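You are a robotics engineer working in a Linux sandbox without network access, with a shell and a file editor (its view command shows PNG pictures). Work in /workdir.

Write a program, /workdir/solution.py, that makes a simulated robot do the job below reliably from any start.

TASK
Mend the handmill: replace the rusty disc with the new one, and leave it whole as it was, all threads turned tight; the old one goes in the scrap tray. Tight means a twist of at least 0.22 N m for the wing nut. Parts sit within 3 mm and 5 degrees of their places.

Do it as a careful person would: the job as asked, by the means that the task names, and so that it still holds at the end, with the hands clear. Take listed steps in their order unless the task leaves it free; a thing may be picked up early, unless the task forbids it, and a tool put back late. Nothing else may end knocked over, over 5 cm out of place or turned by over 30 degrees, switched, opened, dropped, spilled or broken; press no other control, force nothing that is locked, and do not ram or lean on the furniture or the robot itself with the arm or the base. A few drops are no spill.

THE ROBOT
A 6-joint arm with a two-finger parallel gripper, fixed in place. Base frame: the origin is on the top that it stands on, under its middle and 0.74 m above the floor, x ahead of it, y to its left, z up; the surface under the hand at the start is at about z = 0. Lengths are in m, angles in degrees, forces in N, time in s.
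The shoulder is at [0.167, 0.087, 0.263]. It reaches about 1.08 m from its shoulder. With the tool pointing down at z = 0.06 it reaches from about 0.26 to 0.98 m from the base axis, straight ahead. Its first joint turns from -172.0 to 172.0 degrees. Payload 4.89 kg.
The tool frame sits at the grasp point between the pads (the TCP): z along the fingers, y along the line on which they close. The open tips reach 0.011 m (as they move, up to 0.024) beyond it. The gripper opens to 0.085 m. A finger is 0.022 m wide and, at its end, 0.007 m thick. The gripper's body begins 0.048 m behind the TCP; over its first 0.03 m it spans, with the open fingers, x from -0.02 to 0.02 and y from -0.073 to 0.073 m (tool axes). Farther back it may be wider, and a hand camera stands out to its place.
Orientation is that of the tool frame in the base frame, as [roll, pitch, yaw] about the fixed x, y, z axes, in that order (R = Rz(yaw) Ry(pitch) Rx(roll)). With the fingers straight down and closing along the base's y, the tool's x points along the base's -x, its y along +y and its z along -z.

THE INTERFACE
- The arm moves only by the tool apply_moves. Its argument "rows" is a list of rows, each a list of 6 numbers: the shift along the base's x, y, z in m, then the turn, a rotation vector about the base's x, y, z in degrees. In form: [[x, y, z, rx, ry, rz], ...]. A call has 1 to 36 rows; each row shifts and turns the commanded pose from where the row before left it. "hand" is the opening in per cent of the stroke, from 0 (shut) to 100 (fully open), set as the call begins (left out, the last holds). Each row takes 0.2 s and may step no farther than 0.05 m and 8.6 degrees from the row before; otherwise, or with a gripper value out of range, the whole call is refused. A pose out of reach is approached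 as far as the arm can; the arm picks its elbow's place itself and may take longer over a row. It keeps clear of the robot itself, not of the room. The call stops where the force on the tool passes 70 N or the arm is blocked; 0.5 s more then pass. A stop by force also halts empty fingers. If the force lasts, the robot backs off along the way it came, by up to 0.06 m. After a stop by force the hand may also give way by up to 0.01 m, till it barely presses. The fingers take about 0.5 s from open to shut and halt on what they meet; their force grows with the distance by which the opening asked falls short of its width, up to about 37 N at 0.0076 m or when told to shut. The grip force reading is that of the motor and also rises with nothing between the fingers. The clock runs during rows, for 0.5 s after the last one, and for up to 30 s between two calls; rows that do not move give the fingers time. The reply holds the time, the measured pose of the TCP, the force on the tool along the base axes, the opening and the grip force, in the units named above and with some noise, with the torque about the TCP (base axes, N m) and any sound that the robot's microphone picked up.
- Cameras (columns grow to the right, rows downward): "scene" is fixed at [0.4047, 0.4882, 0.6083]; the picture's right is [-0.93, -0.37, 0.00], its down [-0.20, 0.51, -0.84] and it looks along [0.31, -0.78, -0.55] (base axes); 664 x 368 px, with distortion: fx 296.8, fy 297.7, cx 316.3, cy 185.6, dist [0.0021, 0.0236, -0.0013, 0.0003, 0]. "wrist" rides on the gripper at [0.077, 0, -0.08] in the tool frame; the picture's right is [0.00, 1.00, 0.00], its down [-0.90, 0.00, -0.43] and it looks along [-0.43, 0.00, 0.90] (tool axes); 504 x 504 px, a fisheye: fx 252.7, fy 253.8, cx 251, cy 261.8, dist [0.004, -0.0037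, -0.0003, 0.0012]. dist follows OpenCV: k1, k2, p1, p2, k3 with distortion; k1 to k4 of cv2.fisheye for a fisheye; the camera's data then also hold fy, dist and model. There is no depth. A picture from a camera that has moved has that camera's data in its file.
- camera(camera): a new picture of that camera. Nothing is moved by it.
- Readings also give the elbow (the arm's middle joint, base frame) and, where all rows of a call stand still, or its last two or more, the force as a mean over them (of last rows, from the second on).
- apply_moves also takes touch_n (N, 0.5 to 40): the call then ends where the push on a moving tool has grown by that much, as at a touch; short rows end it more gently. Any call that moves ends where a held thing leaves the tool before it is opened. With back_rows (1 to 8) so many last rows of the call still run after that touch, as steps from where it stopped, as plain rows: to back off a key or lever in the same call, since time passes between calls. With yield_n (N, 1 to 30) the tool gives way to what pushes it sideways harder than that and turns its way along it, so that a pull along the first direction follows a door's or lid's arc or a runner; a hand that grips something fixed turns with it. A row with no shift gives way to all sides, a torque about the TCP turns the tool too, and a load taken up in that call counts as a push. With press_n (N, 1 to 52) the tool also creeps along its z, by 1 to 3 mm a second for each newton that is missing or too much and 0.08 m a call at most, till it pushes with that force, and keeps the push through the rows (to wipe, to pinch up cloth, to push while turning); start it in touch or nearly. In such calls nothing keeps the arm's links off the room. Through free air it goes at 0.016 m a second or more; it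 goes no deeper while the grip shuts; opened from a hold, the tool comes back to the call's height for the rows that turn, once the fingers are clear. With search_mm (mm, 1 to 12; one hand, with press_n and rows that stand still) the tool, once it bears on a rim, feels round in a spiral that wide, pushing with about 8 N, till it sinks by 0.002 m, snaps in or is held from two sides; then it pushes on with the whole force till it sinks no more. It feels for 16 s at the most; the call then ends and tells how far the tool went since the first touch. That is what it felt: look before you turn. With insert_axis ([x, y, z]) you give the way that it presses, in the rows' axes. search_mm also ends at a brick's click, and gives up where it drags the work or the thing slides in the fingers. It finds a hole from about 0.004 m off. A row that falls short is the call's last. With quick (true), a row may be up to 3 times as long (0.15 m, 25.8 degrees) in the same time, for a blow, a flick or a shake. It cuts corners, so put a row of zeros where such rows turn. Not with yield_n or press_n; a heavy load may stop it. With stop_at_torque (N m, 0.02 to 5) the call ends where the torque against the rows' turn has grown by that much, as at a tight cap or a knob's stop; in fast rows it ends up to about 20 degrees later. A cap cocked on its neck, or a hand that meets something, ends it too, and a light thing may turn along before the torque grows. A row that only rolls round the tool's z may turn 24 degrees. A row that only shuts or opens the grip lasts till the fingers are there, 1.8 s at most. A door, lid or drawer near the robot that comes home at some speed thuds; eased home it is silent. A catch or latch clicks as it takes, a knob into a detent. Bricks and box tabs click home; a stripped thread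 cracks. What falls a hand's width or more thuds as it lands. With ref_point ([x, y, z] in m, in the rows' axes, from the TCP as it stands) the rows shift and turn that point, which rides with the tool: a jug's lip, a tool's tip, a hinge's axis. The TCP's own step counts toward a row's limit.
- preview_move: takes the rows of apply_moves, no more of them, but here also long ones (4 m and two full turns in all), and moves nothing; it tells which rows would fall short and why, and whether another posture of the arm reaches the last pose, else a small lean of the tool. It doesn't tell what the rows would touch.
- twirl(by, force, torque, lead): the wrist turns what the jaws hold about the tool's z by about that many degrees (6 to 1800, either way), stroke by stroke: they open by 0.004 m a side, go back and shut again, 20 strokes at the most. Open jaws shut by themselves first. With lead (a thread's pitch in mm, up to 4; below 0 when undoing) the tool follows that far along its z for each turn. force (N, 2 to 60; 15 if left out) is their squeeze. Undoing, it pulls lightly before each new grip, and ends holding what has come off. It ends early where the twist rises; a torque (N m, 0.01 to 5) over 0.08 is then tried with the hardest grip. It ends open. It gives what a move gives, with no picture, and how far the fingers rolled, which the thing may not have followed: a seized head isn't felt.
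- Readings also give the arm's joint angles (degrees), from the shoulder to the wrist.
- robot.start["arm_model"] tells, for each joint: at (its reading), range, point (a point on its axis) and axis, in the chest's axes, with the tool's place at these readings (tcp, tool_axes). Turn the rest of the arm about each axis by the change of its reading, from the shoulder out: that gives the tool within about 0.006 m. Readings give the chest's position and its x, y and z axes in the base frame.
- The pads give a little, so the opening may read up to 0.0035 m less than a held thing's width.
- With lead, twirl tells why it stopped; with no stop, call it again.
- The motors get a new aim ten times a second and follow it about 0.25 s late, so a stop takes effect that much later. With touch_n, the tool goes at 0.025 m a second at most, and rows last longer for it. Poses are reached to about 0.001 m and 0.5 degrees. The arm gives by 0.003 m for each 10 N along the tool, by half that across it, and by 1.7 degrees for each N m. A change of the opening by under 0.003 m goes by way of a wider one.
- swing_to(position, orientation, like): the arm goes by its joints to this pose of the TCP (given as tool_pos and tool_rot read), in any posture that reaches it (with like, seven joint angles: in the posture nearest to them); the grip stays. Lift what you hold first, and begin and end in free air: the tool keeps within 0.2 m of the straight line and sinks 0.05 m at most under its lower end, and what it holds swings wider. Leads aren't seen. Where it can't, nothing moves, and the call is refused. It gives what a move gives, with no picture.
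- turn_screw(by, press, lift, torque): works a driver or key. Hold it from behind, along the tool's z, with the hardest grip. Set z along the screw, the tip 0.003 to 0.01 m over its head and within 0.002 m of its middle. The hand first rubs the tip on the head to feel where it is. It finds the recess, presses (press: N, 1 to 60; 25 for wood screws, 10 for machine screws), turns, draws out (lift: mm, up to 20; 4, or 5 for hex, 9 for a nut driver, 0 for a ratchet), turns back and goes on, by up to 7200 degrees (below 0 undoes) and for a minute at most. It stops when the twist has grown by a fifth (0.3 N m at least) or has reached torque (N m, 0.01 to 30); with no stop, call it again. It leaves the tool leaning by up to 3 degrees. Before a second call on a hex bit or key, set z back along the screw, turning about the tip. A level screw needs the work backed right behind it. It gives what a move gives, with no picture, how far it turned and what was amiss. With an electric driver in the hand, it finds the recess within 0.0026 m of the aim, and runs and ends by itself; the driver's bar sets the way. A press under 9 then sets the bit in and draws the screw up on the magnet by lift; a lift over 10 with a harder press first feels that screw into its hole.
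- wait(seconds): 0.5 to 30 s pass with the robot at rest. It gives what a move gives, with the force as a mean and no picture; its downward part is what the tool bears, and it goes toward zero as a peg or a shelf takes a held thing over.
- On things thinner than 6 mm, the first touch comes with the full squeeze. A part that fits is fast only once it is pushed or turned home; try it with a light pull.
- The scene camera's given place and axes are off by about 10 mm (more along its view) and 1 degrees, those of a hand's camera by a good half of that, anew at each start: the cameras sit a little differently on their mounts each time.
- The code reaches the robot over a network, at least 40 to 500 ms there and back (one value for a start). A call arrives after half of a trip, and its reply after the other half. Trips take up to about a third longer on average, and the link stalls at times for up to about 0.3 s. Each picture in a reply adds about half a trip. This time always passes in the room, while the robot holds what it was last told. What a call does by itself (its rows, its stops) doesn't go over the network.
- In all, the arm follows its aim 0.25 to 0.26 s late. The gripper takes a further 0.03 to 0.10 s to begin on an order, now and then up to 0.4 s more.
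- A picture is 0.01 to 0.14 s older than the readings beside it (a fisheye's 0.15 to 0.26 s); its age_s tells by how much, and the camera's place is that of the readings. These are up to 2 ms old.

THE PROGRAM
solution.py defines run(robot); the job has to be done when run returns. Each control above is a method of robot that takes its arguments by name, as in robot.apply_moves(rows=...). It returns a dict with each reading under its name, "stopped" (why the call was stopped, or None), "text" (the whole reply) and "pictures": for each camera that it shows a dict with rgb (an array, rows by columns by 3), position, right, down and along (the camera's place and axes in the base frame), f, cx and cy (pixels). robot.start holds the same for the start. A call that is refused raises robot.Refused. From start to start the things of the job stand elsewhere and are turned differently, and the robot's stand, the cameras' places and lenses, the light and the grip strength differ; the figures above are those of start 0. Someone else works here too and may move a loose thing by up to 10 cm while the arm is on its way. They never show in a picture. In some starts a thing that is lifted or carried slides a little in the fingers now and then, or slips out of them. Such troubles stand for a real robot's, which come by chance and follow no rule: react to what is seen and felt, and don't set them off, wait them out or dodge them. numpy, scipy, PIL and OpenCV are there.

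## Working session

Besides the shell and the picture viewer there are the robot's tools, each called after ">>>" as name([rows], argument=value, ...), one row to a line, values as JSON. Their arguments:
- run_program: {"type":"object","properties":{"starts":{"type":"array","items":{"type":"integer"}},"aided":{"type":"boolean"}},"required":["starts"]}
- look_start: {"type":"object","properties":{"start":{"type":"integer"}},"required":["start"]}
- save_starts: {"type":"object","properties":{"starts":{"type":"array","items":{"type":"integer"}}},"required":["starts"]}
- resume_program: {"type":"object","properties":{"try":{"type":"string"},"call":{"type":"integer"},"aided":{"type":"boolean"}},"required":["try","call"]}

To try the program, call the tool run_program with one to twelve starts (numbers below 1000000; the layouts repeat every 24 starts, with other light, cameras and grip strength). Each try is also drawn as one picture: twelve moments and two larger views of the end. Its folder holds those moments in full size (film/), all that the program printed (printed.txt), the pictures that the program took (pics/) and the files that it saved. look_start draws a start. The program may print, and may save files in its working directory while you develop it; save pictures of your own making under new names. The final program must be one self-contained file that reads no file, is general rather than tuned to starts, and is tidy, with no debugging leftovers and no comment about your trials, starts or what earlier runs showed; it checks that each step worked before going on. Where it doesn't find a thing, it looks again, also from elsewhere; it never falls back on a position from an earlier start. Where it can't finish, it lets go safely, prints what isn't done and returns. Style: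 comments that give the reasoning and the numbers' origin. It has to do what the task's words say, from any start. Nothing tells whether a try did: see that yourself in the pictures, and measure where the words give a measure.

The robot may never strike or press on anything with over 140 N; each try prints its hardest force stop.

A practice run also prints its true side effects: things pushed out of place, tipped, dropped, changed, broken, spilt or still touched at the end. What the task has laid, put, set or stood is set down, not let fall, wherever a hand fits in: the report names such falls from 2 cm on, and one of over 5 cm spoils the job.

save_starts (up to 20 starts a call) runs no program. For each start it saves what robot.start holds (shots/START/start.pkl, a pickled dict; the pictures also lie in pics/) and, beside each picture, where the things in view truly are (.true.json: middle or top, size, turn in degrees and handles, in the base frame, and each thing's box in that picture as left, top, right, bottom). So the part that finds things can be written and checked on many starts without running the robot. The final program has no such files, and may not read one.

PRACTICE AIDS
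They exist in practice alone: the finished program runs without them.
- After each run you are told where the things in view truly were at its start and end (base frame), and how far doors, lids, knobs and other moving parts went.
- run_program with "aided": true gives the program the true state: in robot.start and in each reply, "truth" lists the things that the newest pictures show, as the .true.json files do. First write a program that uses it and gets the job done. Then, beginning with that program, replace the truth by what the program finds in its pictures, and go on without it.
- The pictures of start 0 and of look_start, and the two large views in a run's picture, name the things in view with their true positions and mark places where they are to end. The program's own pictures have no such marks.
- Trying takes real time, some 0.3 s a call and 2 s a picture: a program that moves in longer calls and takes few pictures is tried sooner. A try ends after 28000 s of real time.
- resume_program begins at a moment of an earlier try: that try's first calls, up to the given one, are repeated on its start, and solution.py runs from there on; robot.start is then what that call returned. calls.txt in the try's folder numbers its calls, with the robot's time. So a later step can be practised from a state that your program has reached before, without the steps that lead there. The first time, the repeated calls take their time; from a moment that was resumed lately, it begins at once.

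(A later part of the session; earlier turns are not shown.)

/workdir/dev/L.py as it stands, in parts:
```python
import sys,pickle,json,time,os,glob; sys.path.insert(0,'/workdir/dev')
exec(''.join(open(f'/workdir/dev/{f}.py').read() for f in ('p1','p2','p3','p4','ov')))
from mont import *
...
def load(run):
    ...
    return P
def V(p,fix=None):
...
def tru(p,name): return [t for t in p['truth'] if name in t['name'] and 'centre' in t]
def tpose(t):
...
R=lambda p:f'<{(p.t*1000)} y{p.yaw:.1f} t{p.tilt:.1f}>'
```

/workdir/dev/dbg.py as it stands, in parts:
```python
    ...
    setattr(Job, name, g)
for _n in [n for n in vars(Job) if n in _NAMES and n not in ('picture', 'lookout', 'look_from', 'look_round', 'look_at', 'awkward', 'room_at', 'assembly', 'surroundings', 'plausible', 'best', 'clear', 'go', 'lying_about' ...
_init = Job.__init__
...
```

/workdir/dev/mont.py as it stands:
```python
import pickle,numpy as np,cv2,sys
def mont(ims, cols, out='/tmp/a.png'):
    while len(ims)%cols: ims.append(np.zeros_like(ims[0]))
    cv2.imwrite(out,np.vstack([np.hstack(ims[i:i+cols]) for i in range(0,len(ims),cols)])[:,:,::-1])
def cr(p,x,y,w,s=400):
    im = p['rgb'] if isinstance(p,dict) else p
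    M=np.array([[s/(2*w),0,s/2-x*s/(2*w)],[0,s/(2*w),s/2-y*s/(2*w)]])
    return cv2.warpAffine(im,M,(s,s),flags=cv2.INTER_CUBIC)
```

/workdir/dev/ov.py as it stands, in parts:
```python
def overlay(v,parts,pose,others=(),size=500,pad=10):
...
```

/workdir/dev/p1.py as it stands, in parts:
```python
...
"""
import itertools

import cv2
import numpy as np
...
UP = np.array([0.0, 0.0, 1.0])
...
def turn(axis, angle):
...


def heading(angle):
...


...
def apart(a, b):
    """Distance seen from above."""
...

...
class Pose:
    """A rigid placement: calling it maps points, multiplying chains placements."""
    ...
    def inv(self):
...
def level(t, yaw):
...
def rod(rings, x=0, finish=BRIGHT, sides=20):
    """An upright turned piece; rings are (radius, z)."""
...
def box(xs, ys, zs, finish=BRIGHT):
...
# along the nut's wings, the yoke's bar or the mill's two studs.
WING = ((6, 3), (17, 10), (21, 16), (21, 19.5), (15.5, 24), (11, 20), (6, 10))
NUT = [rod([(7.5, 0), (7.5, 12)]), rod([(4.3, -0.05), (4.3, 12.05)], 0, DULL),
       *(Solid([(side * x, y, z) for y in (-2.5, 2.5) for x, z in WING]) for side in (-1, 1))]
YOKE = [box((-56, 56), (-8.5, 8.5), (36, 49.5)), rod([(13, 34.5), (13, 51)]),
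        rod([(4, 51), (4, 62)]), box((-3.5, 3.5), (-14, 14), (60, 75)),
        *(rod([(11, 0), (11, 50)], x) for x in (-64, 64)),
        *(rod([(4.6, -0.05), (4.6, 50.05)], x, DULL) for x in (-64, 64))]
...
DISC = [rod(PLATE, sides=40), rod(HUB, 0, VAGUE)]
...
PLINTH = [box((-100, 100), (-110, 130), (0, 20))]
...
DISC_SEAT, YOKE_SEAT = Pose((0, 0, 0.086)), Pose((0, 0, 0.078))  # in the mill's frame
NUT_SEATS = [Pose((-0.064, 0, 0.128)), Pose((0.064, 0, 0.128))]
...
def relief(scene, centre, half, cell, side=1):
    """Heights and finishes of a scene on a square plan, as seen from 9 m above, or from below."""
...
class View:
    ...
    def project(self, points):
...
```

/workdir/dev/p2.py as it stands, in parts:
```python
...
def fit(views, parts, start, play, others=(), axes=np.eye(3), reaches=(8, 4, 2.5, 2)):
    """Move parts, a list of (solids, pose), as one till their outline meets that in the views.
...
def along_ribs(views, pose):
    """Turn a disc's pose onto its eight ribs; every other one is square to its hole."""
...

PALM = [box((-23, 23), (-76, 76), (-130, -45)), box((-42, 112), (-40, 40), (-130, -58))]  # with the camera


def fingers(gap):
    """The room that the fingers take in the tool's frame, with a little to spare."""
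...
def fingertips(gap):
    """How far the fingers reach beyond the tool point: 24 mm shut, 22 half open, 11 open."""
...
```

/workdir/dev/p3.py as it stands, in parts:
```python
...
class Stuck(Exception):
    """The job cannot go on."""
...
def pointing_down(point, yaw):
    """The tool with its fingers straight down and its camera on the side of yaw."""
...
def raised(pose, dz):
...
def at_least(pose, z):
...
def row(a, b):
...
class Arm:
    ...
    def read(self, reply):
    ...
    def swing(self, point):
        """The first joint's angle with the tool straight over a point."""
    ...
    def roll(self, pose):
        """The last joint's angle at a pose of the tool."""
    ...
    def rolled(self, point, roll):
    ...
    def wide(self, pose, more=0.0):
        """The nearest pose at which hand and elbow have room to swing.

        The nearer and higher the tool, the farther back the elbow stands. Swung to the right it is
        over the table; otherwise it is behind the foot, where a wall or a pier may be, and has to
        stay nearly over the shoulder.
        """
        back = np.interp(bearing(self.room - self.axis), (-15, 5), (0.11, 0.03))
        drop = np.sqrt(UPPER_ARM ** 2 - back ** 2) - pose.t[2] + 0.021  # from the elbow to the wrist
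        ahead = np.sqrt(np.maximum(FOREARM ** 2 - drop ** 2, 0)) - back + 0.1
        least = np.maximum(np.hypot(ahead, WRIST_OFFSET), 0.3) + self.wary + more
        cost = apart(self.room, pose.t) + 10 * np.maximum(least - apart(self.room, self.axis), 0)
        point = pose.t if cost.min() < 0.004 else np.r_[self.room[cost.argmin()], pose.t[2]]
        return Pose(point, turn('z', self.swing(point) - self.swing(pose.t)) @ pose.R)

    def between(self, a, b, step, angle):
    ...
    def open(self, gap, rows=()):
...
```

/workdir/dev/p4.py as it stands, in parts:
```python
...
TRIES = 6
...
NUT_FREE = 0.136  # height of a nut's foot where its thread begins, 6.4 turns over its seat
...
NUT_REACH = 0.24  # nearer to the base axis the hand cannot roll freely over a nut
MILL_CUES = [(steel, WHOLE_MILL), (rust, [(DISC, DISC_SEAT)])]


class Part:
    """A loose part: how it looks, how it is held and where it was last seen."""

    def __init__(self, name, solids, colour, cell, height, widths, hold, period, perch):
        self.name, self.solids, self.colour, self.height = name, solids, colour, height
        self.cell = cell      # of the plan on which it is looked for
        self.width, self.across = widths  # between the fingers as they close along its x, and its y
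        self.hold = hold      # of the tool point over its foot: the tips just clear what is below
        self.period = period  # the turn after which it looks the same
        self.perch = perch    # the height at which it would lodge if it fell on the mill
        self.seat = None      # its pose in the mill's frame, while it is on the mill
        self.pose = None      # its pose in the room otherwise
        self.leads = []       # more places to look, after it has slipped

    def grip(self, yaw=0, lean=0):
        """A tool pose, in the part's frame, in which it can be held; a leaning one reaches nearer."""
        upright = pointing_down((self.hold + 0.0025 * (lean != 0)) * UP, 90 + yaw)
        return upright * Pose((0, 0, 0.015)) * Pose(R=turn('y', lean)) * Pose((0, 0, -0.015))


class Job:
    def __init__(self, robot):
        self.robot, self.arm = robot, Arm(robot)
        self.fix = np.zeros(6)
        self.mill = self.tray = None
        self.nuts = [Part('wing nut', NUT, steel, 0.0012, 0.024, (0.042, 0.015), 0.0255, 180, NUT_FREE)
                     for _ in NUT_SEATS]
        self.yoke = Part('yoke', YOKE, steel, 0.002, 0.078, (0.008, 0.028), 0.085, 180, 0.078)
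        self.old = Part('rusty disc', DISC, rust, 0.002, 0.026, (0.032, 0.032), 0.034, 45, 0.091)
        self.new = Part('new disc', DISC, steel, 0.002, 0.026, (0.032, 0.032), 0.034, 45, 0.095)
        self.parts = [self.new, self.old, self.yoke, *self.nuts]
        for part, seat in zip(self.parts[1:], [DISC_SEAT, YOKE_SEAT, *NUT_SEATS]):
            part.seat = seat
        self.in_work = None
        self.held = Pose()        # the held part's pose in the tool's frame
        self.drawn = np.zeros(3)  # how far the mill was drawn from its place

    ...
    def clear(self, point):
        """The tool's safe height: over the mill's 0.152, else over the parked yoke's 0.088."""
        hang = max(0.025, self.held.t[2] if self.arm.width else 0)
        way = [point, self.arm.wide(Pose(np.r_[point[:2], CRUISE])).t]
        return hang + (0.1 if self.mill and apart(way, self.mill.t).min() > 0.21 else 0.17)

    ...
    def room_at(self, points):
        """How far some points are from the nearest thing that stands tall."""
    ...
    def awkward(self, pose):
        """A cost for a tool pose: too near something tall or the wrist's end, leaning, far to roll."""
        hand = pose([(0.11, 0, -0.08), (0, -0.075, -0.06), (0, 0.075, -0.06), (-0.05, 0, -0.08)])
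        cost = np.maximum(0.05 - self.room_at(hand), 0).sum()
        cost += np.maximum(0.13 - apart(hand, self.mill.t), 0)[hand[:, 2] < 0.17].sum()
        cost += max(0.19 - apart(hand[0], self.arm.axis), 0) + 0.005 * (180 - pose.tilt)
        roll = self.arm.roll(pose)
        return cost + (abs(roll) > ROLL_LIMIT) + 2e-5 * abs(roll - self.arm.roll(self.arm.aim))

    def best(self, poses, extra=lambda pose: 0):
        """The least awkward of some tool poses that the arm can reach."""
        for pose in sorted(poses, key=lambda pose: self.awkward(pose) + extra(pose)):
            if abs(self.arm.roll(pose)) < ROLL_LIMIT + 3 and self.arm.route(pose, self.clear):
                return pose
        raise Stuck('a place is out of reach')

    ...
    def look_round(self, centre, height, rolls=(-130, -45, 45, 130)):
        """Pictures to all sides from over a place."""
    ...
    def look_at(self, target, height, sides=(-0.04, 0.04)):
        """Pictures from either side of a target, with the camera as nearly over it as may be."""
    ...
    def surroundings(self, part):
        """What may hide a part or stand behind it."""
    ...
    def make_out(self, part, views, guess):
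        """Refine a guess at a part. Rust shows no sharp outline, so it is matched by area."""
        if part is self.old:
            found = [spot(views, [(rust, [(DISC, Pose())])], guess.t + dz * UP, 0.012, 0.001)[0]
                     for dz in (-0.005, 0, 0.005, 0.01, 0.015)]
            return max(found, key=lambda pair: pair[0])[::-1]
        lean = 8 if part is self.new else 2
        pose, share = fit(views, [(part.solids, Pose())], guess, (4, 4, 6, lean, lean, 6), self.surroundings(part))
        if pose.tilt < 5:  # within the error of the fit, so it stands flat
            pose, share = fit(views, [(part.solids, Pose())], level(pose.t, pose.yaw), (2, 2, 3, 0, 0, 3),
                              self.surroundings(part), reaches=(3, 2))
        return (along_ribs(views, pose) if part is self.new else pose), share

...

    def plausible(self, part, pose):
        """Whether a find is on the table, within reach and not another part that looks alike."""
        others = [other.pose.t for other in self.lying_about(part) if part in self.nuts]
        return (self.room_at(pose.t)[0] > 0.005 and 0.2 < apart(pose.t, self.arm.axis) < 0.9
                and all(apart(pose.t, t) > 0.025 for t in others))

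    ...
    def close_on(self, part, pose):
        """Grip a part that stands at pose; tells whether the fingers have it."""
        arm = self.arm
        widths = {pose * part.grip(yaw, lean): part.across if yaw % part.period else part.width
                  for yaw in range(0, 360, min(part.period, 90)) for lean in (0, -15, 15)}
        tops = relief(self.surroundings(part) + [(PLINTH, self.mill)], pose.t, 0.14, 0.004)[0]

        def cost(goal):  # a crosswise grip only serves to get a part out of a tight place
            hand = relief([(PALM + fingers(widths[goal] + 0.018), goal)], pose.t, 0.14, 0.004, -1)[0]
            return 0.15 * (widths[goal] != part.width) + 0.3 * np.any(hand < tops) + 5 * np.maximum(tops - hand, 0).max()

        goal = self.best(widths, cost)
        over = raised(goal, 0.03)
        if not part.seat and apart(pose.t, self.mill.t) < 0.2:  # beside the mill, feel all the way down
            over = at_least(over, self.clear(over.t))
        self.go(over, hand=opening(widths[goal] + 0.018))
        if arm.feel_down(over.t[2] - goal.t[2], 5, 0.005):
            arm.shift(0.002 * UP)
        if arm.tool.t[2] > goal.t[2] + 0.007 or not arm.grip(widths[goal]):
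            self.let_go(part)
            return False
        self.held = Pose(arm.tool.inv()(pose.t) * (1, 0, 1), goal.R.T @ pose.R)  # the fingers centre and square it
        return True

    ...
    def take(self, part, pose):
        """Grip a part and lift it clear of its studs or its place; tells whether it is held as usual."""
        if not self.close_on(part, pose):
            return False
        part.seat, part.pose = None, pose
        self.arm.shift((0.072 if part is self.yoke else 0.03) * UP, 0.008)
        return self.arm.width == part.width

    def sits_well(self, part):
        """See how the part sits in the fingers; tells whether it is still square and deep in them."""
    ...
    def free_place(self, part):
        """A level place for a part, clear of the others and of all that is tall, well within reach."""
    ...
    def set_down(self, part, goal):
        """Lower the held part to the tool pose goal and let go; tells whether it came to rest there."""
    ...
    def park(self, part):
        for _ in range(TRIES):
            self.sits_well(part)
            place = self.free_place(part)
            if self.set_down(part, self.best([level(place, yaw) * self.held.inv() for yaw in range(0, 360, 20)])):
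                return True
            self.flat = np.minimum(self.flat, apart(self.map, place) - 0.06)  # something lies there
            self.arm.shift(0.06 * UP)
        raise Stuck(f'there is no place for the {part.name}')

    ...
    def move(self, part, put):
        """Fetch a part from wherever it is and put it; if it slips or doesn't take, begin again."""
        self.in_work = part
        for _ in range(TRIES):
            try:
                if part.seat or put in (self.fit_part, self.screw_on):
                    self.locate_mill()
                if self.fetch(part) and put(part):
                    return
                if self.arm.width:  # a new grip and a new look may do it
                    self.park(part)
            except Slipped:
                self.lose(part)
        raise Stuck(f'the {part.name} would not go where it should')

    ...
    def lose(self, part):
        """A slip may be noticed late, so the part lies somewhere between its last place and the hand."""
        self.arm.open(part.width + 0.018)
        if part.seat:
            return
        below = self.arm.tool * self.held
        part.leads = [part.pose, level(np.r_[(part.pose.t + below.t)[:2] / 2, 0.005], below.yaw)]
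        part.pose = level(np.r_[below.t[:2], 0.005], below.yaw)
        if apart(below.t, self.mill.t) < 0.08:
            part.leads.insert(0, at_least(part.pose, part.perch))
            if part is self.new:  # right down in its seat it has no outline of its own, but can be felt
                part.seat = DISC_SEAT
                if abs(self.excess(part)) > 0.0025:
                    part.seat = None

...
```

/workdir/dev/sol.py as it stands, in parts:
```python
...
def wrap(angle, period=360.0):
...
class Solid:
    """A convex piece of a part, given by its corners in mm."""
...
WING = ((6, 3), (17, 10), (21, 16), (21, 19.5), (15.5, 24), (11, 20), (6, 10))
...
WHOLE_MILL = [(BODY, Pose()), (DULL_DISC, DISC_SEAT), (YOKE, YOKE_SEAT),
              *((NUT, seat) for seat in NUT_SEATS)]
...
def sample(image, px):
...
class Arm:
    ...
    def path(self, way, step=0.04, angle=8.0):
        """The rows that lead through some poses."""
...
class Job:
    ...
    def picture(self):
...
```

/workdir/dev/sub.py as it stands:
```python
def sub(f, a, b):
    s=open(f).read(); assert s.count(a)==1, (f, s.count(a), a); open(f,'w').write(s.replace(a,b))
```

```bash
cd /workdir/dev; cp p1.py p2.py p3.py p4.py dbg.py bak/; python3 - <<'E'
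from sub import sub
def cut(f,a,b,new):
    s=open(f).read(); i=s.index(a); j=s.index(b,i); open(f,'w').write(s[:i]+new+s[j:])
sub('p1.py', "import itertools\n", "import itertools\nfrom dataclasses import dataclass\n")
sub('p2.py', """PALM = [box((-23, 23), (-76, 76), (-130, -45)), box((-42, 112), (-40, 40), (-130, -58))]  # with the camera
""", """# In the tool's frame: the gripper's body, the camera and, whichever way it is turned, the wrist.
PALM = [box((-23, 23), (-76, 76), (-130, -45)), box((-42, 112), (-40, 40), (-130, -58)),
        rod([(45, -130), (110, -200), (110, -300)], sides=8)]
""")
sub('p3.py', """        \"\"\"The nearest pose at which hand and elbow have room to swing.""", """        \"\"\"The nearest upright pose at which hand and elbow have room to swing.""")
sub('p3.py', "        return Pose(point, turn('z', self.swing(point) - self.swing(pose.t)) @ pose.R)\n", "        return self.rolled(point, self.roll(pose))\n")

cut('p4.py', "class Part:", "class Job:", '''@dataclass(eq=False)
class Part:
    """A loose part: how it looks, how it is held and where it was last seen."""
    name: str
    solids: list
    colour: callable
    height: float
    widths: tuple        # between the fingers as they close along its x, which is usual, and its y
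    hold: float          # of the tool point over its foot: the tips just clear what is below
    perch: float         # the height at which it would lodge if it fell on the mill
    period: int = 180    # the turn after which it looks the same
    cell: float = 0.002  # of the plan on which it is looked for
    rests: tuple = (Pose(),)  # the ways in which it can lie, the best first
    handle: float = 0.0  # the height of its wings or knob
    seat: Pose = None    # its pose in the mill's frame, while it is on the mill
    pose: Pose = None    # its pose in the room otherwise
    leads: tuple = ()    # more places to look, after it has slipped

    @property
    def width(self):
        return self.widths[0]

    def spot(self, views, rest, centre, half, count):
        """Guesses at its pose, with their scores; a wide search is coarser."""
        yaws = range(0, 180, 6) if self.period == 180 else (0,)
        found = spot(views, [(self.colour, [(self.solids, rest)])], centre, half, self.cell * (0.8 + 1.6 * half), yaws, count)
        return [(score, pose * rest) for score, pose in found if score > 0.3]

    def grip(self, yaw=0, lean=0):
        """A tool pose, in the part's frame, in which it can be held; a leaning one reaches nearer."""
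        upright = pointing_down((self.hold + 0.0025 * (lean != 0)) * UP, 90 + yaw)
        return upright * Pose((0, 0, 0.015)) * Pose(R=turn('y', lean)) * Pose((0, 0, -0.015))

    def grips(self, pose):
        """The tool poses in which it can be gripped as it lies, each with the width to expect."""
        if pose.tilt < 45:
            return {pose * self.grip(yaw, lean): self.widths[yaw // 90 % 2]
                    for yaw in range(0, 360, min(self.period, 90)) for lean in (0, -15, 15)}
        # Toppled, its handle lies just over the table, where only a corner of the pads gets at it.
        return {pointing_down(pose(self.handle * UP), pose.yaw + side) * Pose(R=turn('y', lean))
                * Pose((0.007 * np.sign(lean), 0, 0.004 - fingertips(self.width))): self.width
                for side in (-90, 90) for lean in (0, *LEANS)}

    def rest(self, held):
        """The best way to set it down out of a grip, given how far the hand can lean."""
        def strain(rest):
            up = (rest.R @ held.R.T)[2]
            return max(abs(np.degrees(np.arctan2(up[0], -up[2])) - np.mean(LEANS)), np.ptp(LEANS) / 2 + 8)

        return min(self.rests, key=strain)


def wing_nut(seat):
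    sides = [Pose((0, 0.012 * side, 0.0075), turn('x', 90 * side)) for side in (-1, 1)]
    return Part('wing nut', NUT, steel, height=0.024, widths=(0.042, 0.015), hold=0.0255, perch=NUT_FREE, cell=0.0012,
                rests=(Pose(), *sides, Pose((0, 0, 0.024), turn('x', 180))), handle=0.018, seat=seat)


def yoke(seat):
    sides = [Pose((0, 0.039 * side, 0.011), turn('x', 87 * side)) for side in (-1, 1)]
    return Part('yoke', YOKE, steel, height=0.078, widths=(0.008, 0.028), hold=0.085, perch=0.078,
                rests=(Pose(), *sides), handle=0.067, seat=seat)


def disc(name, colour, seat):
    return Part(name, DISC, colour, height=0.026, widths=(0.032, 0.032), hold=0.034, perch=0.093, period=45, seat=seat)


''')
sub('p4.py', "MILL_CUES =", "LEANS = (-30, 60)  # how far the hand can lean at the table, with its camera below and above\nMILL_CUES =")
cut('p4.py', "        self.nuts = [Part(", "        self.in_work = None", """        self.nuts, self.yoke = [wing_nut(seat) for seat in NUT_SEATS], yoke(YOKE_SEAT)
        self.old, self.new = disc('rusty disc', rust, DISC_SEAT), disc('new disc', steel, None)
        self.parts = [self.new, self.old, self.yoke, *self.nuts]
""")
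sub('p4.py', "hang = max(0.025, self.held.t[2] if self.arm.width else 0)", "hang = max(0.025, np.linalg.norm(self.held.t) if self.arm.width else 0)")
sub('p4.py', """        cost += np.maximum(0.13 - apart""", """        cost += 2 * max(0.12 - self.room_at(pose((0, 0, -0.25)))[0], 0) * (pose.tilt < 160)
        cost += 5 * max(pose.R[:, 2] @ heading(self.arm.swing(pose.t)) - 0.7, 0)  # the wrist would hang too low
        cost += np.maximum(0.13 - apart""")
sub('p4.py', """    def best(self, poses""", """    def crowding(self, part, centre):
        \"\"\"A cost for tool poses near centre, at a given gap: how deep the hand would stand in other things.\"\"\"
        tops = relief(self.surroundings(part) + [(PLINTH, self.mill)], centre, 0.32, 0.004)[0]

        def cost(pose, gap):
            depth = (tops - relief([(PALM + fingers(gap + 0.018), pose)], centre, 0.32, 0.004, -1)[0]).max()
            return 1 + 10 * depth if depth > 0 else 0

        return cost

    def best(self, poses""")
cut('p4.py', "        lean = 8 if part is self.new else 2", "    def plausible", '''        model, others = [(part.solids, Pose())], self.surroundings(part)
        lean = 8 if part is self.new or guess.tilt > 45 else 2
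        pose, share = fit(views, model, guess, (4, 4, 6, lean, lean, 6), others)
        flat = Pose(pose.t, turn('z', pose.yaw - guess.yaw) @ guess.R)
        if np.linalg.norm(row(flat, pose)[3:]) < 5:  # within the error of the fit, so it lies flat
            pose, share = fit(views, model, flat, (2, 2, 3, 0, 0, 3), others, reaches=(3, 2))
        return (along_ribs(views, pose) if part is self.new else pose), share

    def identify(self, part, views, lead):
        """The pose of a part near a lead, whichever way it lies, or None."""
        aloft = lead.t[2] > 0.05
        centre = lead.t if aloft else np.r_[lead.t[:2], 0.005]
        guesses = (pose for rest in part.rests for _, pose in part.spot(views, rest, centre, 0.13, 3))
        found, least = None, 0.45 if part in self.nuts else 0.55  # false matches stay under 0.3 and 0.4
        for guess in itertools.chain([lead] * bool(aloft), guesses):
            pose, share = self.make_out(part, views, guess)
            if share > least and self.plausible(part, pose):
                found, least = pose, share
            if least > 0.7:
                break
        return found

    def locate(self, part):
        """Find a loose part: where it was, else nearby, else by looking round from higher up."""
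        leads, part.leads = [*part.leads, part.pose], ()
        centres = [part.pose.t, self.mill.t]
        for _ in range(2 * TRIES):
            if not leads and centres:
                views, below = self.look_round(centres.pop(0), 0.3), np.r_[self.arm.tool.t[:2], 0.005]
                found = [pair for rest in part.rests for pair in part.spot(views, rest, below, 0.45, 8)]
                for _, pose in sorted(found, key=lambda pair: -pair[0]):
                    if len(leads) < 4 and self.plausible(part, pose) and all(apart(pose.t, p.t) > 0.06 for p in leads):
                        leads.append(pose)
            if leads:
                lead = leads.pop(0)
                pose = self.identify(part, self.look_at(lead.t, self.clear(lead.t) + part.hold / 4), lead)
                if pose and apart(pose.t, lead.t) < 0.03:
                    part.pose = pose
                    return
                if pose:  # it has moved: look again from over it
                    leads.insert(0, pose)
        raise Stuck(f'the {part.name} cannot be found')

''')
cut('p4.py', "        arm = self.arm\n        widths = {pose", "        over = raised(goal, 0.03)", '''        arm, widths, crowding = self.arm, part.grips(pose), self.crowding(part, pose.t)

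        def cost(goal):  # a crosswise grip only serves to get a part out of a tight place
            toppled = part.rest(goal.inv() * pose).tilt / 180
            return crowding(goal, widths[goal]) + 0.15 * (widths[goal] != part.width) + toppled

        goal = self.best(widths, cost)
''')
sub('p4.py', "if arm.tool.t[2] > goal.t[2] + 0.007 or not arm.grip", "if arm.tool.t[2] > goal.t[2] + 0.014 or not arm.grip")
sub('p4.py', "        return self.arm.width == part.width\n", "        return self.arm.width == part.width and pose.tilt < 45\n")
sub('p4.py', """        for _ in range(TRIES):
            self.sits_well(part)
            place = self.free_place(part)
            if self.set_down(part, self.best([level(place, yaw) * self.held.inv() for yaw in range(0, 360, 20)])):
                return True
""", """        \"\"\"Set the held part down in a free place; a toppled one a quarter turn more upright, if may be.\"\"\"
        for _ in range(TRIES):
            self.sits_well(part)
            place, rest = self.free_place(part), part.rest(self.held)
            goals = [level(place, yaw) * rest * self.held.inv() for yaw in range(0, 360, 20)]
            crowding = self.crowding(part, place)
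            if self.set_down(part, self.best(goals, lambda goal: crowding(goal, self.arm.width))):
                return True
""")
sub('p4.py', """        self.in_work = part
        for _ in range(TRIES):""", """        self.in_work = part
        for _ in range(2 * TRIES):""")
sub('p4.py', "            part.leads.insert(0, at_least(part.pose, part.perch))", "            part.leads = [at_least(part.pose, part.perch), *part.leads]")
sub('dbg.py', "'awkward', 'room_at',", "'awkward', 'crowding', 'identify', 'room_at',")
E
sh mk.sh; cat > t4.py <<'E'
exec(open('/workdir/dev/L.py').read())
class Rb:
    start={'arm_model':{'point':[[0,0,0]]},'tool_pos':[0.4,0,0.3],'tool_rot':[180,0,180],'finger_gap':0.08,'force':[0,0,0],'wrist_torque':[0,0,0]}
ims=[]
for run,t0,name,idx in (('026_start130',335,'wing nut',1),('026_start131',303,'wing nut',1),('026_start122',821,'wing nut',1),('026_start135',515,'yoke',0),('025_start135',498,'yoke',0),('025_start123',398,'wing nut',0)):
    P=load(run); M=pickle.load(open(f'/workdir/runs/{run}/maps.pkl','rb'))
    j=Job(Rb()); j.map,j.clearance=M['map'],M['clearance']
    Q=[p for p in P if p['time']>=t0 and 'locate' in p['tag'] and 'mill' not in p['tag']]
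    T=[t for p in Q for t in p['truth']]
    j.mill=tpose([t for t in T if 'body' in t['name'] and 'centre' in t][0])
    tt=[t for t in T if name in t['name'] and t.get('tilt',0)>45]
    if not tt: print(run,'none'); continue
    t=tt[0]; part=j.yoke if name=='yoke' else j.nuts[idx]; part.seat=None
    if name=='yoke':
        for n in j.nuts: n.seat=None
    best=min(range(len(Q)-1),key=lambda i: apart((np.array(Q[i]['position'])+Q[i+1]['position'])/2,t['centre'])+9*(Q[i]['tool'][0][2]>0.26))
    views=[V(p) for p in Q[best:best+2]]; print(run,t, [v.eye*1000 for v in views])
    t1=time.time()
    for rest in part.rests:
        for sc,g in part.spot(views,rest,np.r_[t['centre'][:2],0.005],0.13,3):
            p,s=j.make_out(part,views,g); print('   ',round(rest.tilt),round(sc,2),R(g),'->',R(p),round(s,2), (p((0,0,part.height/2))-t['centre'])*1000)
    print('time',time.time()-t1)
    p=j.identify(part,views,level(np.r_[t['centre'][:2],0.005],0))
    for v in views: ims.append(overlay(v,[(part.solids,Pose())],p,j.surroundings(part),380,25) if p else cr(v.picture,*v.project(t['centre']),70,380))
mont(ims,4,'/workdir/dev/o.png')
E
python3 t4.py
```

```text
026_start130 {'name': 'wing nut', 'centre': [0.507, -0.265, 0.008], 'size': [0.042, 0.016, 0.024], 'yaw': 68.0, 'tilt': 90, 'foot_top_z': [-0.005, 0.021]} [array([ 540.4, -274.1,  288.7]), array([ 462.5, -255.6,  287.2])]
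    0 0.6 <[ 620.7 -203.3    5. ] y42.0 t0.0> -> <[ 618.6 -204.     8.1] y42.2 t0.0> 0.94 [111.6  61.   12.1]
    0 0.38 <[ 509.4 -250.5    5. ] y108.0 t0.0> -> <[ 509.  -249.5    2.3] y109.3 t0.0> 0.24 [ 2.  15.5  6.3]
    0 0.3 <[ 636.4 -338.8    5. ] y132.0 t0.0> -> <[ 636.1 -341.4    4.9] y130.9 t0.0> 0.2 [129.1 -76.4   8.9]
    90 0.8 <[ 518.  -269.9   12.5] y66.0 t90.0> -> <[ 518.6 -269.2    6.5] y66.6 t90.0> 0.65 [ 0.6  0.6 -1.5]
    90 0.41 <[ 418.5 -257.8   12.5] y84.0 t90.0> -> <[ 419.4 -262.1   11.1] y87.5 t90.0> 0.21 [-99.6   3.4   3.1]
    90 0.33 <[ 627.3 -205.8   12.5] y72.0 t90.0> -> <[ 625.1 -205.    14. ] y72.6 t90.0> 0.32 [106.7  63.6   6. ]
    90 0.46 <[ 497.3 -281.8   12.5] y174.0 t90.0> -> <[ 498.  -282.1   10.6] y175.9 t90.0> 0.4 [-8.1 -5.2  2.6]
    90 0.37 <[ 371.1 -272.7   12.5] y48.0 t90.0> -> <[ 371.1 -272.7   12.5] y48.0 t90.0> 0.0 [-127.   -15.7    4.5]
    90 0.32 <[ 609.8 -198.7   12.5] y54.0 t90.0> -> <[ 614.1 -199.6   16.2] y56.1 t90.0> 0.31 [117.1  58.7   8.2]
    180 0.45 <[ 614.7 -206.9   29. ] y42.0 t180.0> -> <[ 616.7 -205.2   24.6] y43.5 t180.0> 0.53 [109.7  59.8   4.6]
    180 0.4 <[ 507.  -269.8   29. ] y30.0 t180.0> -> <[ 507.9 -268.6   28.1] y29.1 t180.0> 0.21 [ 0.9 -3.6  8.1]
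    180 0.35 <[ 636.4 -341.2   29. ] y132.0 t180.0> -> <[ 637.7 -341.9   28.7] y130.3 t180.0> 0.17 [130.7 -76.9   8.7]
time 1.8754875659942627
026_start131 {'name': 'wing nut', 'centre': [0.697, 0.111, 0.012], 'size': [0.042, 0.016, 0.024], 'yaw': -151.0, 'tilt': 180, 'foot_top_z': [0.0, 0.024]} [array([743.3, 117.7, 218.7]), array([672.4,  79.4, 219.8])]
    0 0.63 <[605.1  49.3   5. ] y60.0 t0.0> -> <[603.5  48.2   1.8] y60.0 t0.0> 0.88 [-93.5 -62.8   1.8]
    0 0.45 <[694.6 109.8   5. ] y30.0 t0.0> -> <[695.6 109.5  11.3] y29.5 t0.0> 0.58 [-1.4 -1.5 11.3]
    90 0.36 <[611.6  45.6  12.5] y72.0 t90.0> -> <[609.6  45.9  10.7] y67.4 t90.0> 0.29 [-98.5 -60.5  -1.3]
    90 0.32 <[703.8 108.6  12.5] y60.0 t90.0> -> <[701.5 109.6  10.2] y56.9 t90.0> 0.17 [-5.6  5.1 -1.8]
    90 0.32 <[602.6  54.7  12.5] y18.0 t90.0> -> <[602.3  53.1  11.7] y19.5 t90.0> 0.28 [-90.7 -69.2  -0.3]
    90 0.31 <[698.2 118.2  12.5] y0.0 t90.0> -> <[698.1 116.5  11.1] y3.7 t90.0> 0.18 [ 1.8 -6.5 -0.9]
    180 0.58 <[695.8 109.8  29. ] y30.0 t180.0> -> <[695.4 110.1  24.8] y30.0 t180.0> 0.91 [-1.6 -0.9  0.8]
    180 0.39 <[600.2  45.7  29. ] y60.0 t180.0> -> <[599.6  45.   29.7] y61.4 t180.0> 0.36 [-97.4 -66.    5.7]
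time 1.5232248306274414
026_start122 {'name': 'wing nut', 'centre': [0.241, 0.428, 0.028], 'size': [0.042, 0.016, 0.024], 'yaw': 5.0, 'tilt': 90, 'foot_top_z': [0.015, 0.041]} [array([255.4, 390.3, 288.5]), array([194.8, 440.1, 286.4])]
    0 0.37 <[244.6 435.3   5. ] y138.0 t0.0> -> <[244.5 435.    6.9] y136.3 t0.0> 0.21 [ 3.5  7.  -9.1]
    90 0.51 <[245.9 441.1  12.5] y174.0 t90.0> -> <[242.6 440.2  21.3] y-179.1 t90.0> 0.51 [ 1.8  0.2 -6.7]
    90 0.58 <[241.  441.1  12.5] y6.0 t90.0> -> <[240.3 440.3  21.5] y6.4 t90.0> 0.55 [ 0.7  0.3 -6.5]
    180 0.38 <[249.5 430.4  29. ] y138.0 t180.0> -> <[250.3 429.8  30.4] y136.5 t180.0> 0.21 [ 9.3  1.8 -9.6]
time 1.0651216506958008
026_start135 {'name': 'mill yoke', 'centre': [0.475, -0.048, 0.028], 'size': [0.15, 0.028, 0.078], 'yaw': -101.0, 'tilt': 76, 'foot_top_z': [-0.004, 0.061]} [array([401.5, -97.1, 292.1]), array([515.9, -81.7, 375.8])]
    0 0.49 <[473. -48.   5.] y78.0 t0.0> -> <[473.  -48.7  -3.3] y79.8 t0.0> 0.3 [-2.  -0.7  7.7]
    0 0.36 <[ 430.6 -146.8    5. ] y48.0 t0.0> -> <[ 431.3 -143.7    4. ] y45.9 t0.0> 0.13 [-43.7 -95.7  15. ]
    0 0.36 <[ 545.6 -177.     5. ] y150.0 t0.0> -> <[ 548.1 -176.7    6.6] y147.3 t0.0> 0.17 [  73.1 -128.7   17.6]
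    87 0.77 <[513.1 -58.1  16. ] y78.0 t87.0> -> <[511.6 -57.2  20.1] y78.4 t78.0> 0.72 [-0.6 -0.5  0.2]
    87 0.41 <[430.8 -39.9  16. ] y78.0 t87.0> -> <[431.  -40.8  25.1] y78.1 t87.0> 0.29 [-5.9 -0.8 -0.9]
    87 0.31 <[415.2 -90.6  16. ] y66.0 t87.0> -> <[412.3 -93.1  15.2] y65.8 t87.0> 0.18 [-27.2 -61.  -10.7]
    87 0.31 <[444.9  22.6  16. ] y78.0 t87.0> -> <[444.6  22.2  19.2] y77.7 t89.2> 0.25 [ 7.7 61.9 -8.3]
time 2.474954843521118
025_start135 {'name': 'mill yoke', 'centre': [0.463, -0.063, 0.033], 'size': [0.15, 0.028, 0.078], 'yaw': -135.0, 'tilt': 71, 'foot_top_z': [-0.004, 0.071]} [array([498.2, -92.4, 292.5]), array([473. , -26.4, 291. ])]
    0 0.49 <[469. -63.   5.] y42.0 t0.0> -> <[467.9 -63.3  12.4] y44.0 t0.0> 0.32 [ 4.9 -0.3 18.4]
    0 0.41 <[430.7 -97.3   5. ] y42.0 t0.0> -> <[430.3 -98.1   9.6] y41.3 t0.0> 0.2 [-32.7 -35.1  15.6]
    0 0.36 <[ 561.8 -188.     5. ] y138.0 t0.0> -> <[ 559.6 -187.6    4.4] y138.1 t0.0> 0.16 [  96.6 -124.6   10.4]
    87 0.38 <[491.1 -98.   16. ] y42.0 t87.0> -> <[495.3 -93.2  15.2] y44.6 t80.3> 0.29 [  6.1  -2.  -11.2]
    87 0.35 <[ 497.2 -221.    16. ] y42.0 t87.0> -> <[ 499.8 -228.6    4.9] y47.2 t103.7> 0.38 [   8.8 -140.   -37.3]
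    87 0.32 <[538.4 -48.8  16. ] y48.0 t87.0> -> <[537.5 -46.3  19.3] y44.1 t72.4> 0.2 [46.8 41.5 -1.9]
    87 0.67 <[432.9 -38.   16. ] y42.0 t87.0> -> <[436.6 -39.1  16.5] y45.0 t73.2> 0.57 [ 0.9 -1.5 -5.2]
    87 0.41 <[ 533.7 -221.    16. ] y138.0 t87.0> -> <[ 534.7 -226.3    7.3] y138.2 t98.0> 0.29 [  97.7 -134.8  -31.1]
time 2.568718910217285
025_start123 {'name': 'wing nut', 'centre': [0.512, -0.15, 0.008], 'size': [0.042, 0.016, 0.024], 'yaw': 52.0, 'tilt': 90, 'foot_top_z': [-0.005, 0.021]} [array([430.3, -86.6, 214.6]), array([362.3, -45.4, 213.6])]
    0 0.36 <[ 515.6 -136.7    5. ] y60.0 t0.0> -> <[ 516.3 -136.7    3.4] y59.8 t0.0> 0.23 [ 4.3 13.3  7.4]
    0 0.3 <[ 469.7 -114.9    5. ] y162.0 t0.0> -> <[ 470.9 -113.1    4.1] y165.3 t0.0> 0.15 [-41.1  36.9   8.1]
    90 0.54 <[ 519.3 -155.8   12.5] y54.0 t90.0> -> <[ 521.5 -157.9    7.2] y53.3 t88.3> 0.65 [-0.2 -0.8 -0.4]
    90 0.4 <[ 495.5 -155.3   12.5] y138.0 t90.0> -> <[ 495.5 -157.3   11.2] y137.5 t90.0> 0.31 [-8.4  1.6  3.2]
    180 0.37 <[ 474.5 -116.1   29. ] y156.0 t180.0> -> <[ 474.7 -116.7   28.9] y157.9 t180.0> 0.11 [-37.3  33.3   8.9]
    180 0.33 <[ 424.9 -160.9   29. ] y114.0 t180.0> -> <[ 424.3 -160.7   30.6] y113.6 t180.0> 0.14 [-87.7 -10.7  10.6]
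time 1.1907837390899658
```

View /workdir/dev/o.png

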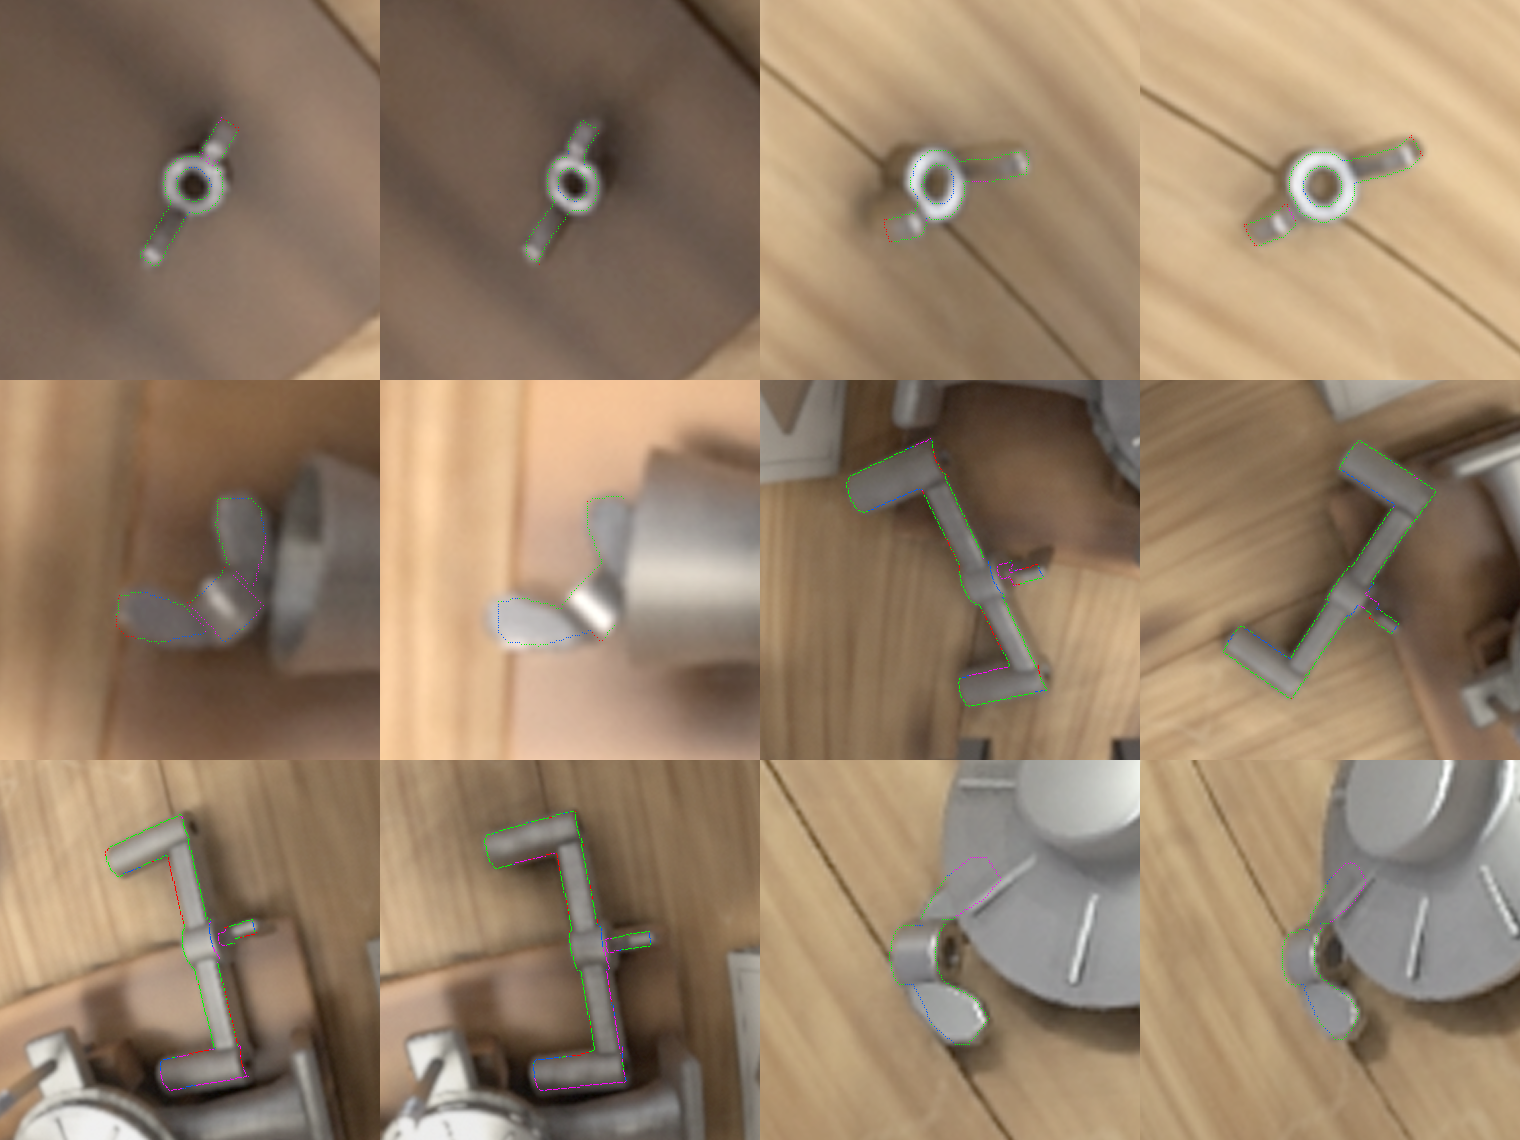

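```bash
cd /workdir/dev; cat > t5.py <<'E'
exec(open('/workdir/dev/L.py').read())
ims=[]
for run,t0,c,yaw,side in (('026_start130',335,(0.507,-0.265,0.0075),68,-1),('025_start123',398,(0.512,-0.15,0.0075),52,-1)):
    P=load(run); Q=[p for p in P if p['time']>=t0 and 'locate' in p['tag'] and 'mill' not in p['tag']]
    Q=sorted(Q,key=lambda p: np.linalg.norm(np.array(p['position'])-c)+2*apart(p['position'],c))[:2]
    views=[V(p) for p in Q]
    pose=level(c,yaw)*Pose((0,0.012*side,0),turn('x',90*side))
    pose,s=fit(views,[(NUT,Pose())],pose,(2,2,1,0,0,2)); print(s)
    for v in views:
        x,z=np.meshgrid(np.arange(-30,30,0.1),np.arange(35,-10,-0.1))
        im=sample(v.picture['rgb'],v.project(pose(np.dstack([x,-side*-2.5+0*x,z])/1000)))
        im=np.ascontiguousarray(im)
        for sd in (-1,1):
            cv2.polylines(im,[np.array([((sd*a+30)*10,(35-b)*10) for a,b in WING],np.int32)],True,(255,0,0),1)
        for g in range(0,600,50): cv2.line(im,(g,0),(g,8),(255,255,0))
        for g in range(0,450,50): cv2.line(im,(0,g),(8,g),(255,255,0))
        ims.append(im)
mont(ims,2,'/workdir/dev/o.png')
E
python3 t5.py
```

```text
0.6993006993006993
0.5384615384615384
```

View /workdir/dev/o.png

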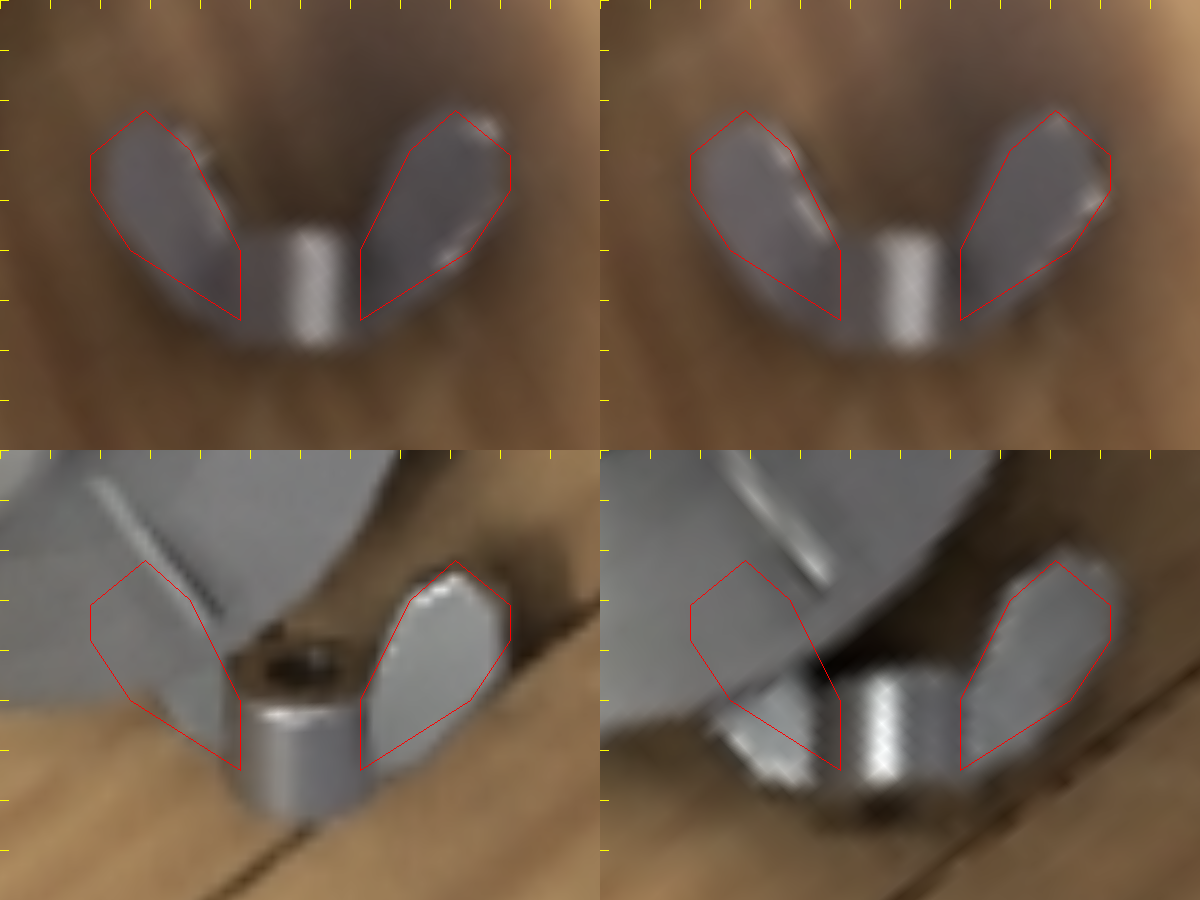

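```bash
cd /workdir/dev; cat > t6.py <<'E'
exec(open('/workdir/dev/L.py').read())
def mk(W): return [*NUT[:2],*(Solid([(side * x, y, z) for y in (-2.5, 2.5) for x, z in W]) for side in (-1, 1))]
Ms={'old':NUT,'new':mk(((6, 1), (11, 3), (17, 9), (21, 16), (21, 19.5), (19, 23), (15.5, 24), (11, 20), (6, 10)))}
res={}
for run in sorted(glob.glob('/workdir/runs/026_start*'))[::2]:
    P=load(os.path.basename(run))
    for i in range(len(P)-1):
        p,q=P[i],P[i+1]
        for tag in ('nut_on','locate.look_at'):
            if tag in p['tag'] and p['tag']==q['tag'] and (i==0 or P[i-1]['tag']!=p['tag']):
                N=[t for t in tru(p,'wing nut') if t['tilt']<3]
                if not N: continue
                c=(np.array(p['position'])+q['position'])/2
                t=min(N,key=lambda t:apart(t['centre'],c))
                if apart(t['centre'],c)>0.06 or (tag!='nut_on' and t['centre'][2]>0.05): continue
                views=[V(p),V(q)]; T=tpose(t); others=[]
                if tag=='nut_on':
                    b=tru(p,'body')
                    if not b: continue
                    m=tpose(b[0]); others=[(s,m*e) for s,e in WHOLE_MILL[:3]]
                for k,M in Ms.items():
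                    pose,s=fit(views,[(M,Pose())],level(T.t+(0.001,-0.001,0),T.yaw+4),(1.5,1.5,3,0,0,12),others,reaches=(6,3,2))
                    res.setdefault((tag,k),[]).append([*(pose.t-T.t)*1000,wrap(pose.yaw-T.yaw,180),s*100])
for k,v in res.items(): v=np.array(v); print(k,len(v),v.mean(0),v.std(0),v[:,4].min())
E
python3 t6.py
```

```text
('nut_on', 'old') 14 [ 0.3 -0.5 -0.3  0.2 74.2] [0.5 0.4 0.6 1.6 7.8] 58.867924528301884
('nut_on', 'new') 14 [ 0.4 -0.4 -0.1  0.3 71. ] [0.6 0.4 0.7 0.8 7.6] 53.45454545454545
('locate.look_at', 'old') 14 [ 0.  -0.1 -0.6 -0.1 82.4] [0.6 0.7 0.7 0.4 7.7] 71.51607963246555
('locate.look_at', 'new') 14 [-0.  -0.2 -0.8 -0.1 79.8] [0.6 0.6 0.7 0.4 7.8] 68.5214626391097
```

```bash
cd /workdir/dev; python3 - <<'E'
from sub import sub
sub('p1.py',"WING = ((6, 3), (17, 10), (21, 16), (21, 19.5), (15.5, 24), (11, 20), (6, 10))","WING = ((6, 1), (11, 3), (17, 9), (21, 16), (21, 19.5), (19, 23), (15.5, 24), (11, 20), (6, 10))")
E
cd ../runs; for a in 130:335 131:303 135:515 122:821; do s=${a%:*}; t=${a#*:}; grep -B1 "^${t}s lose" 026_start$s/log.txt | cut -c1-150; grep -E "survey:" 026_start$s/log.txt;  grep -E "locate_mill:" 026_start$s/log.txt | tail -1; done; grep -n -E "^ *(20[0-9])" 026_start130/calls.txt | cut -c1-120; head -3 026_start130/calls.txt | cut -c1-200; python3 -c "
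import pickle,glob
f=glob.glob('/workdir/shots/*/start.pkl')[0]; print(pickle.load(open(f,'rb'))['arm_model']['point'][0])"
```

```text
  #190 335s lose.open n1 dz0.0 rz0 hand=70.6 -> [ 515.3 -297.   101.3] j105.5 F[-0.1  0.1 -0.1] T[0.0, -0.03, -0.01] g60.3/0 
335s lose: wing nut [([0.618, -0.204, 0.022], -137.0, 0), ([0.507, -0.265, 0.008], 68.0, 90)]
35s survey: fix [  5.3   3.6  -7.   -5.2 -12.1   2.9] tray <123.0 -284.0 0.0 y10.0 t0.0> new <676.0 -320.0 5.0 y0.0 t0.0>
168s locate_mill: <367.4 -282.6 0.0 y-158.5 t0.0> err [-0.1  0.6  0. ] -0.5
  #156 303s lose.open n1 dz0.0 rz0 hand=70.6 -> [700.   65.6 150. ] j-156.4 F[ 0.1  0.1 -0.1] T[-0.03, 0.03, -0.03] g60.4/0 
303s lose: wing nut [([0.604, 0.048, 0.012], 60.0, 0), ([0.697, 0.111, 0.012], -151.0, 180)]
35s survey: fix [-5.2  3.8 -7.7 -6.9  0.7  3.1] tray <669.0 232.0 0.0 y20.0 t0.0> new <62.0 414.0 5.0 y0.0 t0.0>
177s locate_mill: <412.6 201.0 0.0 y26.3 t0.0> err [-0.6 -0.5 -0. ] 0.3
  #352 515s lose.open n1 dz0.0 rz0 hand=30.6 -> [363.9 -67.3 253.2] j3.4 F[-0.1 -0.1 -0.1] T[0.01, 0.0, -0.03] g26.1/0 
515s lose: yoke [([0.475, -0.048, 0.028], -101.0, 76)]
34s survey: fix [ 0.2  0.7  3.6 -1.4  7.1 -0.6] tray <215.0 -268.0 0.0 y20.0 t0.0> new <568.0 -2.0 5.0 y0.0 t0.0>
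518s locate_mill: <342.5 -71.0 0.0 y-134.6 t0.0> err [ 1.3  2.4 -0. ] 0.4
  #454 821s lose.open n1 dz0.0 rz0 hand=70.6 -> [221.1 526.8 249.4] j-163.0 F[-0.1  0.1 -0.1] T[-0.02, 0.02, 0.01] g60.2/0 
821s lose: wing nut [([0.125, 0.442, 0.14], 105.0, 0), ([0.241, 0.428, 0.028], 5.0, 90)]
42s survey: fix [ 5.  -1.1 -8.4 -8.4 -0.5 -6.9] tray <330.0 684.0 0.0 y20.0 t0.0> new <42.0 360.0 5.0 y0.0 t0.0>
826s locate_mill: <171.8 486.6 0.0 y44.7 t0.0> err [ 1.1 -0.6 -0. ] -0.3
200:200 341.5 s camera
201:201 341.7 s preview_move
202:202 343.2 s apply_moves
203:203 343.3 s camera
204:204 344.0 s preview_move
205:205 346.0 s apply_moves
206:206 346.4 s camera
207:207 346.6 s preview_move
208:208 348.0 s apply_moves
209:209 348.1 s camera
1 0.8 s apply_moves
2 1.3 s preview_move
3 4.1 s apply_moves
[0.06, 0.0, 0.0]
```

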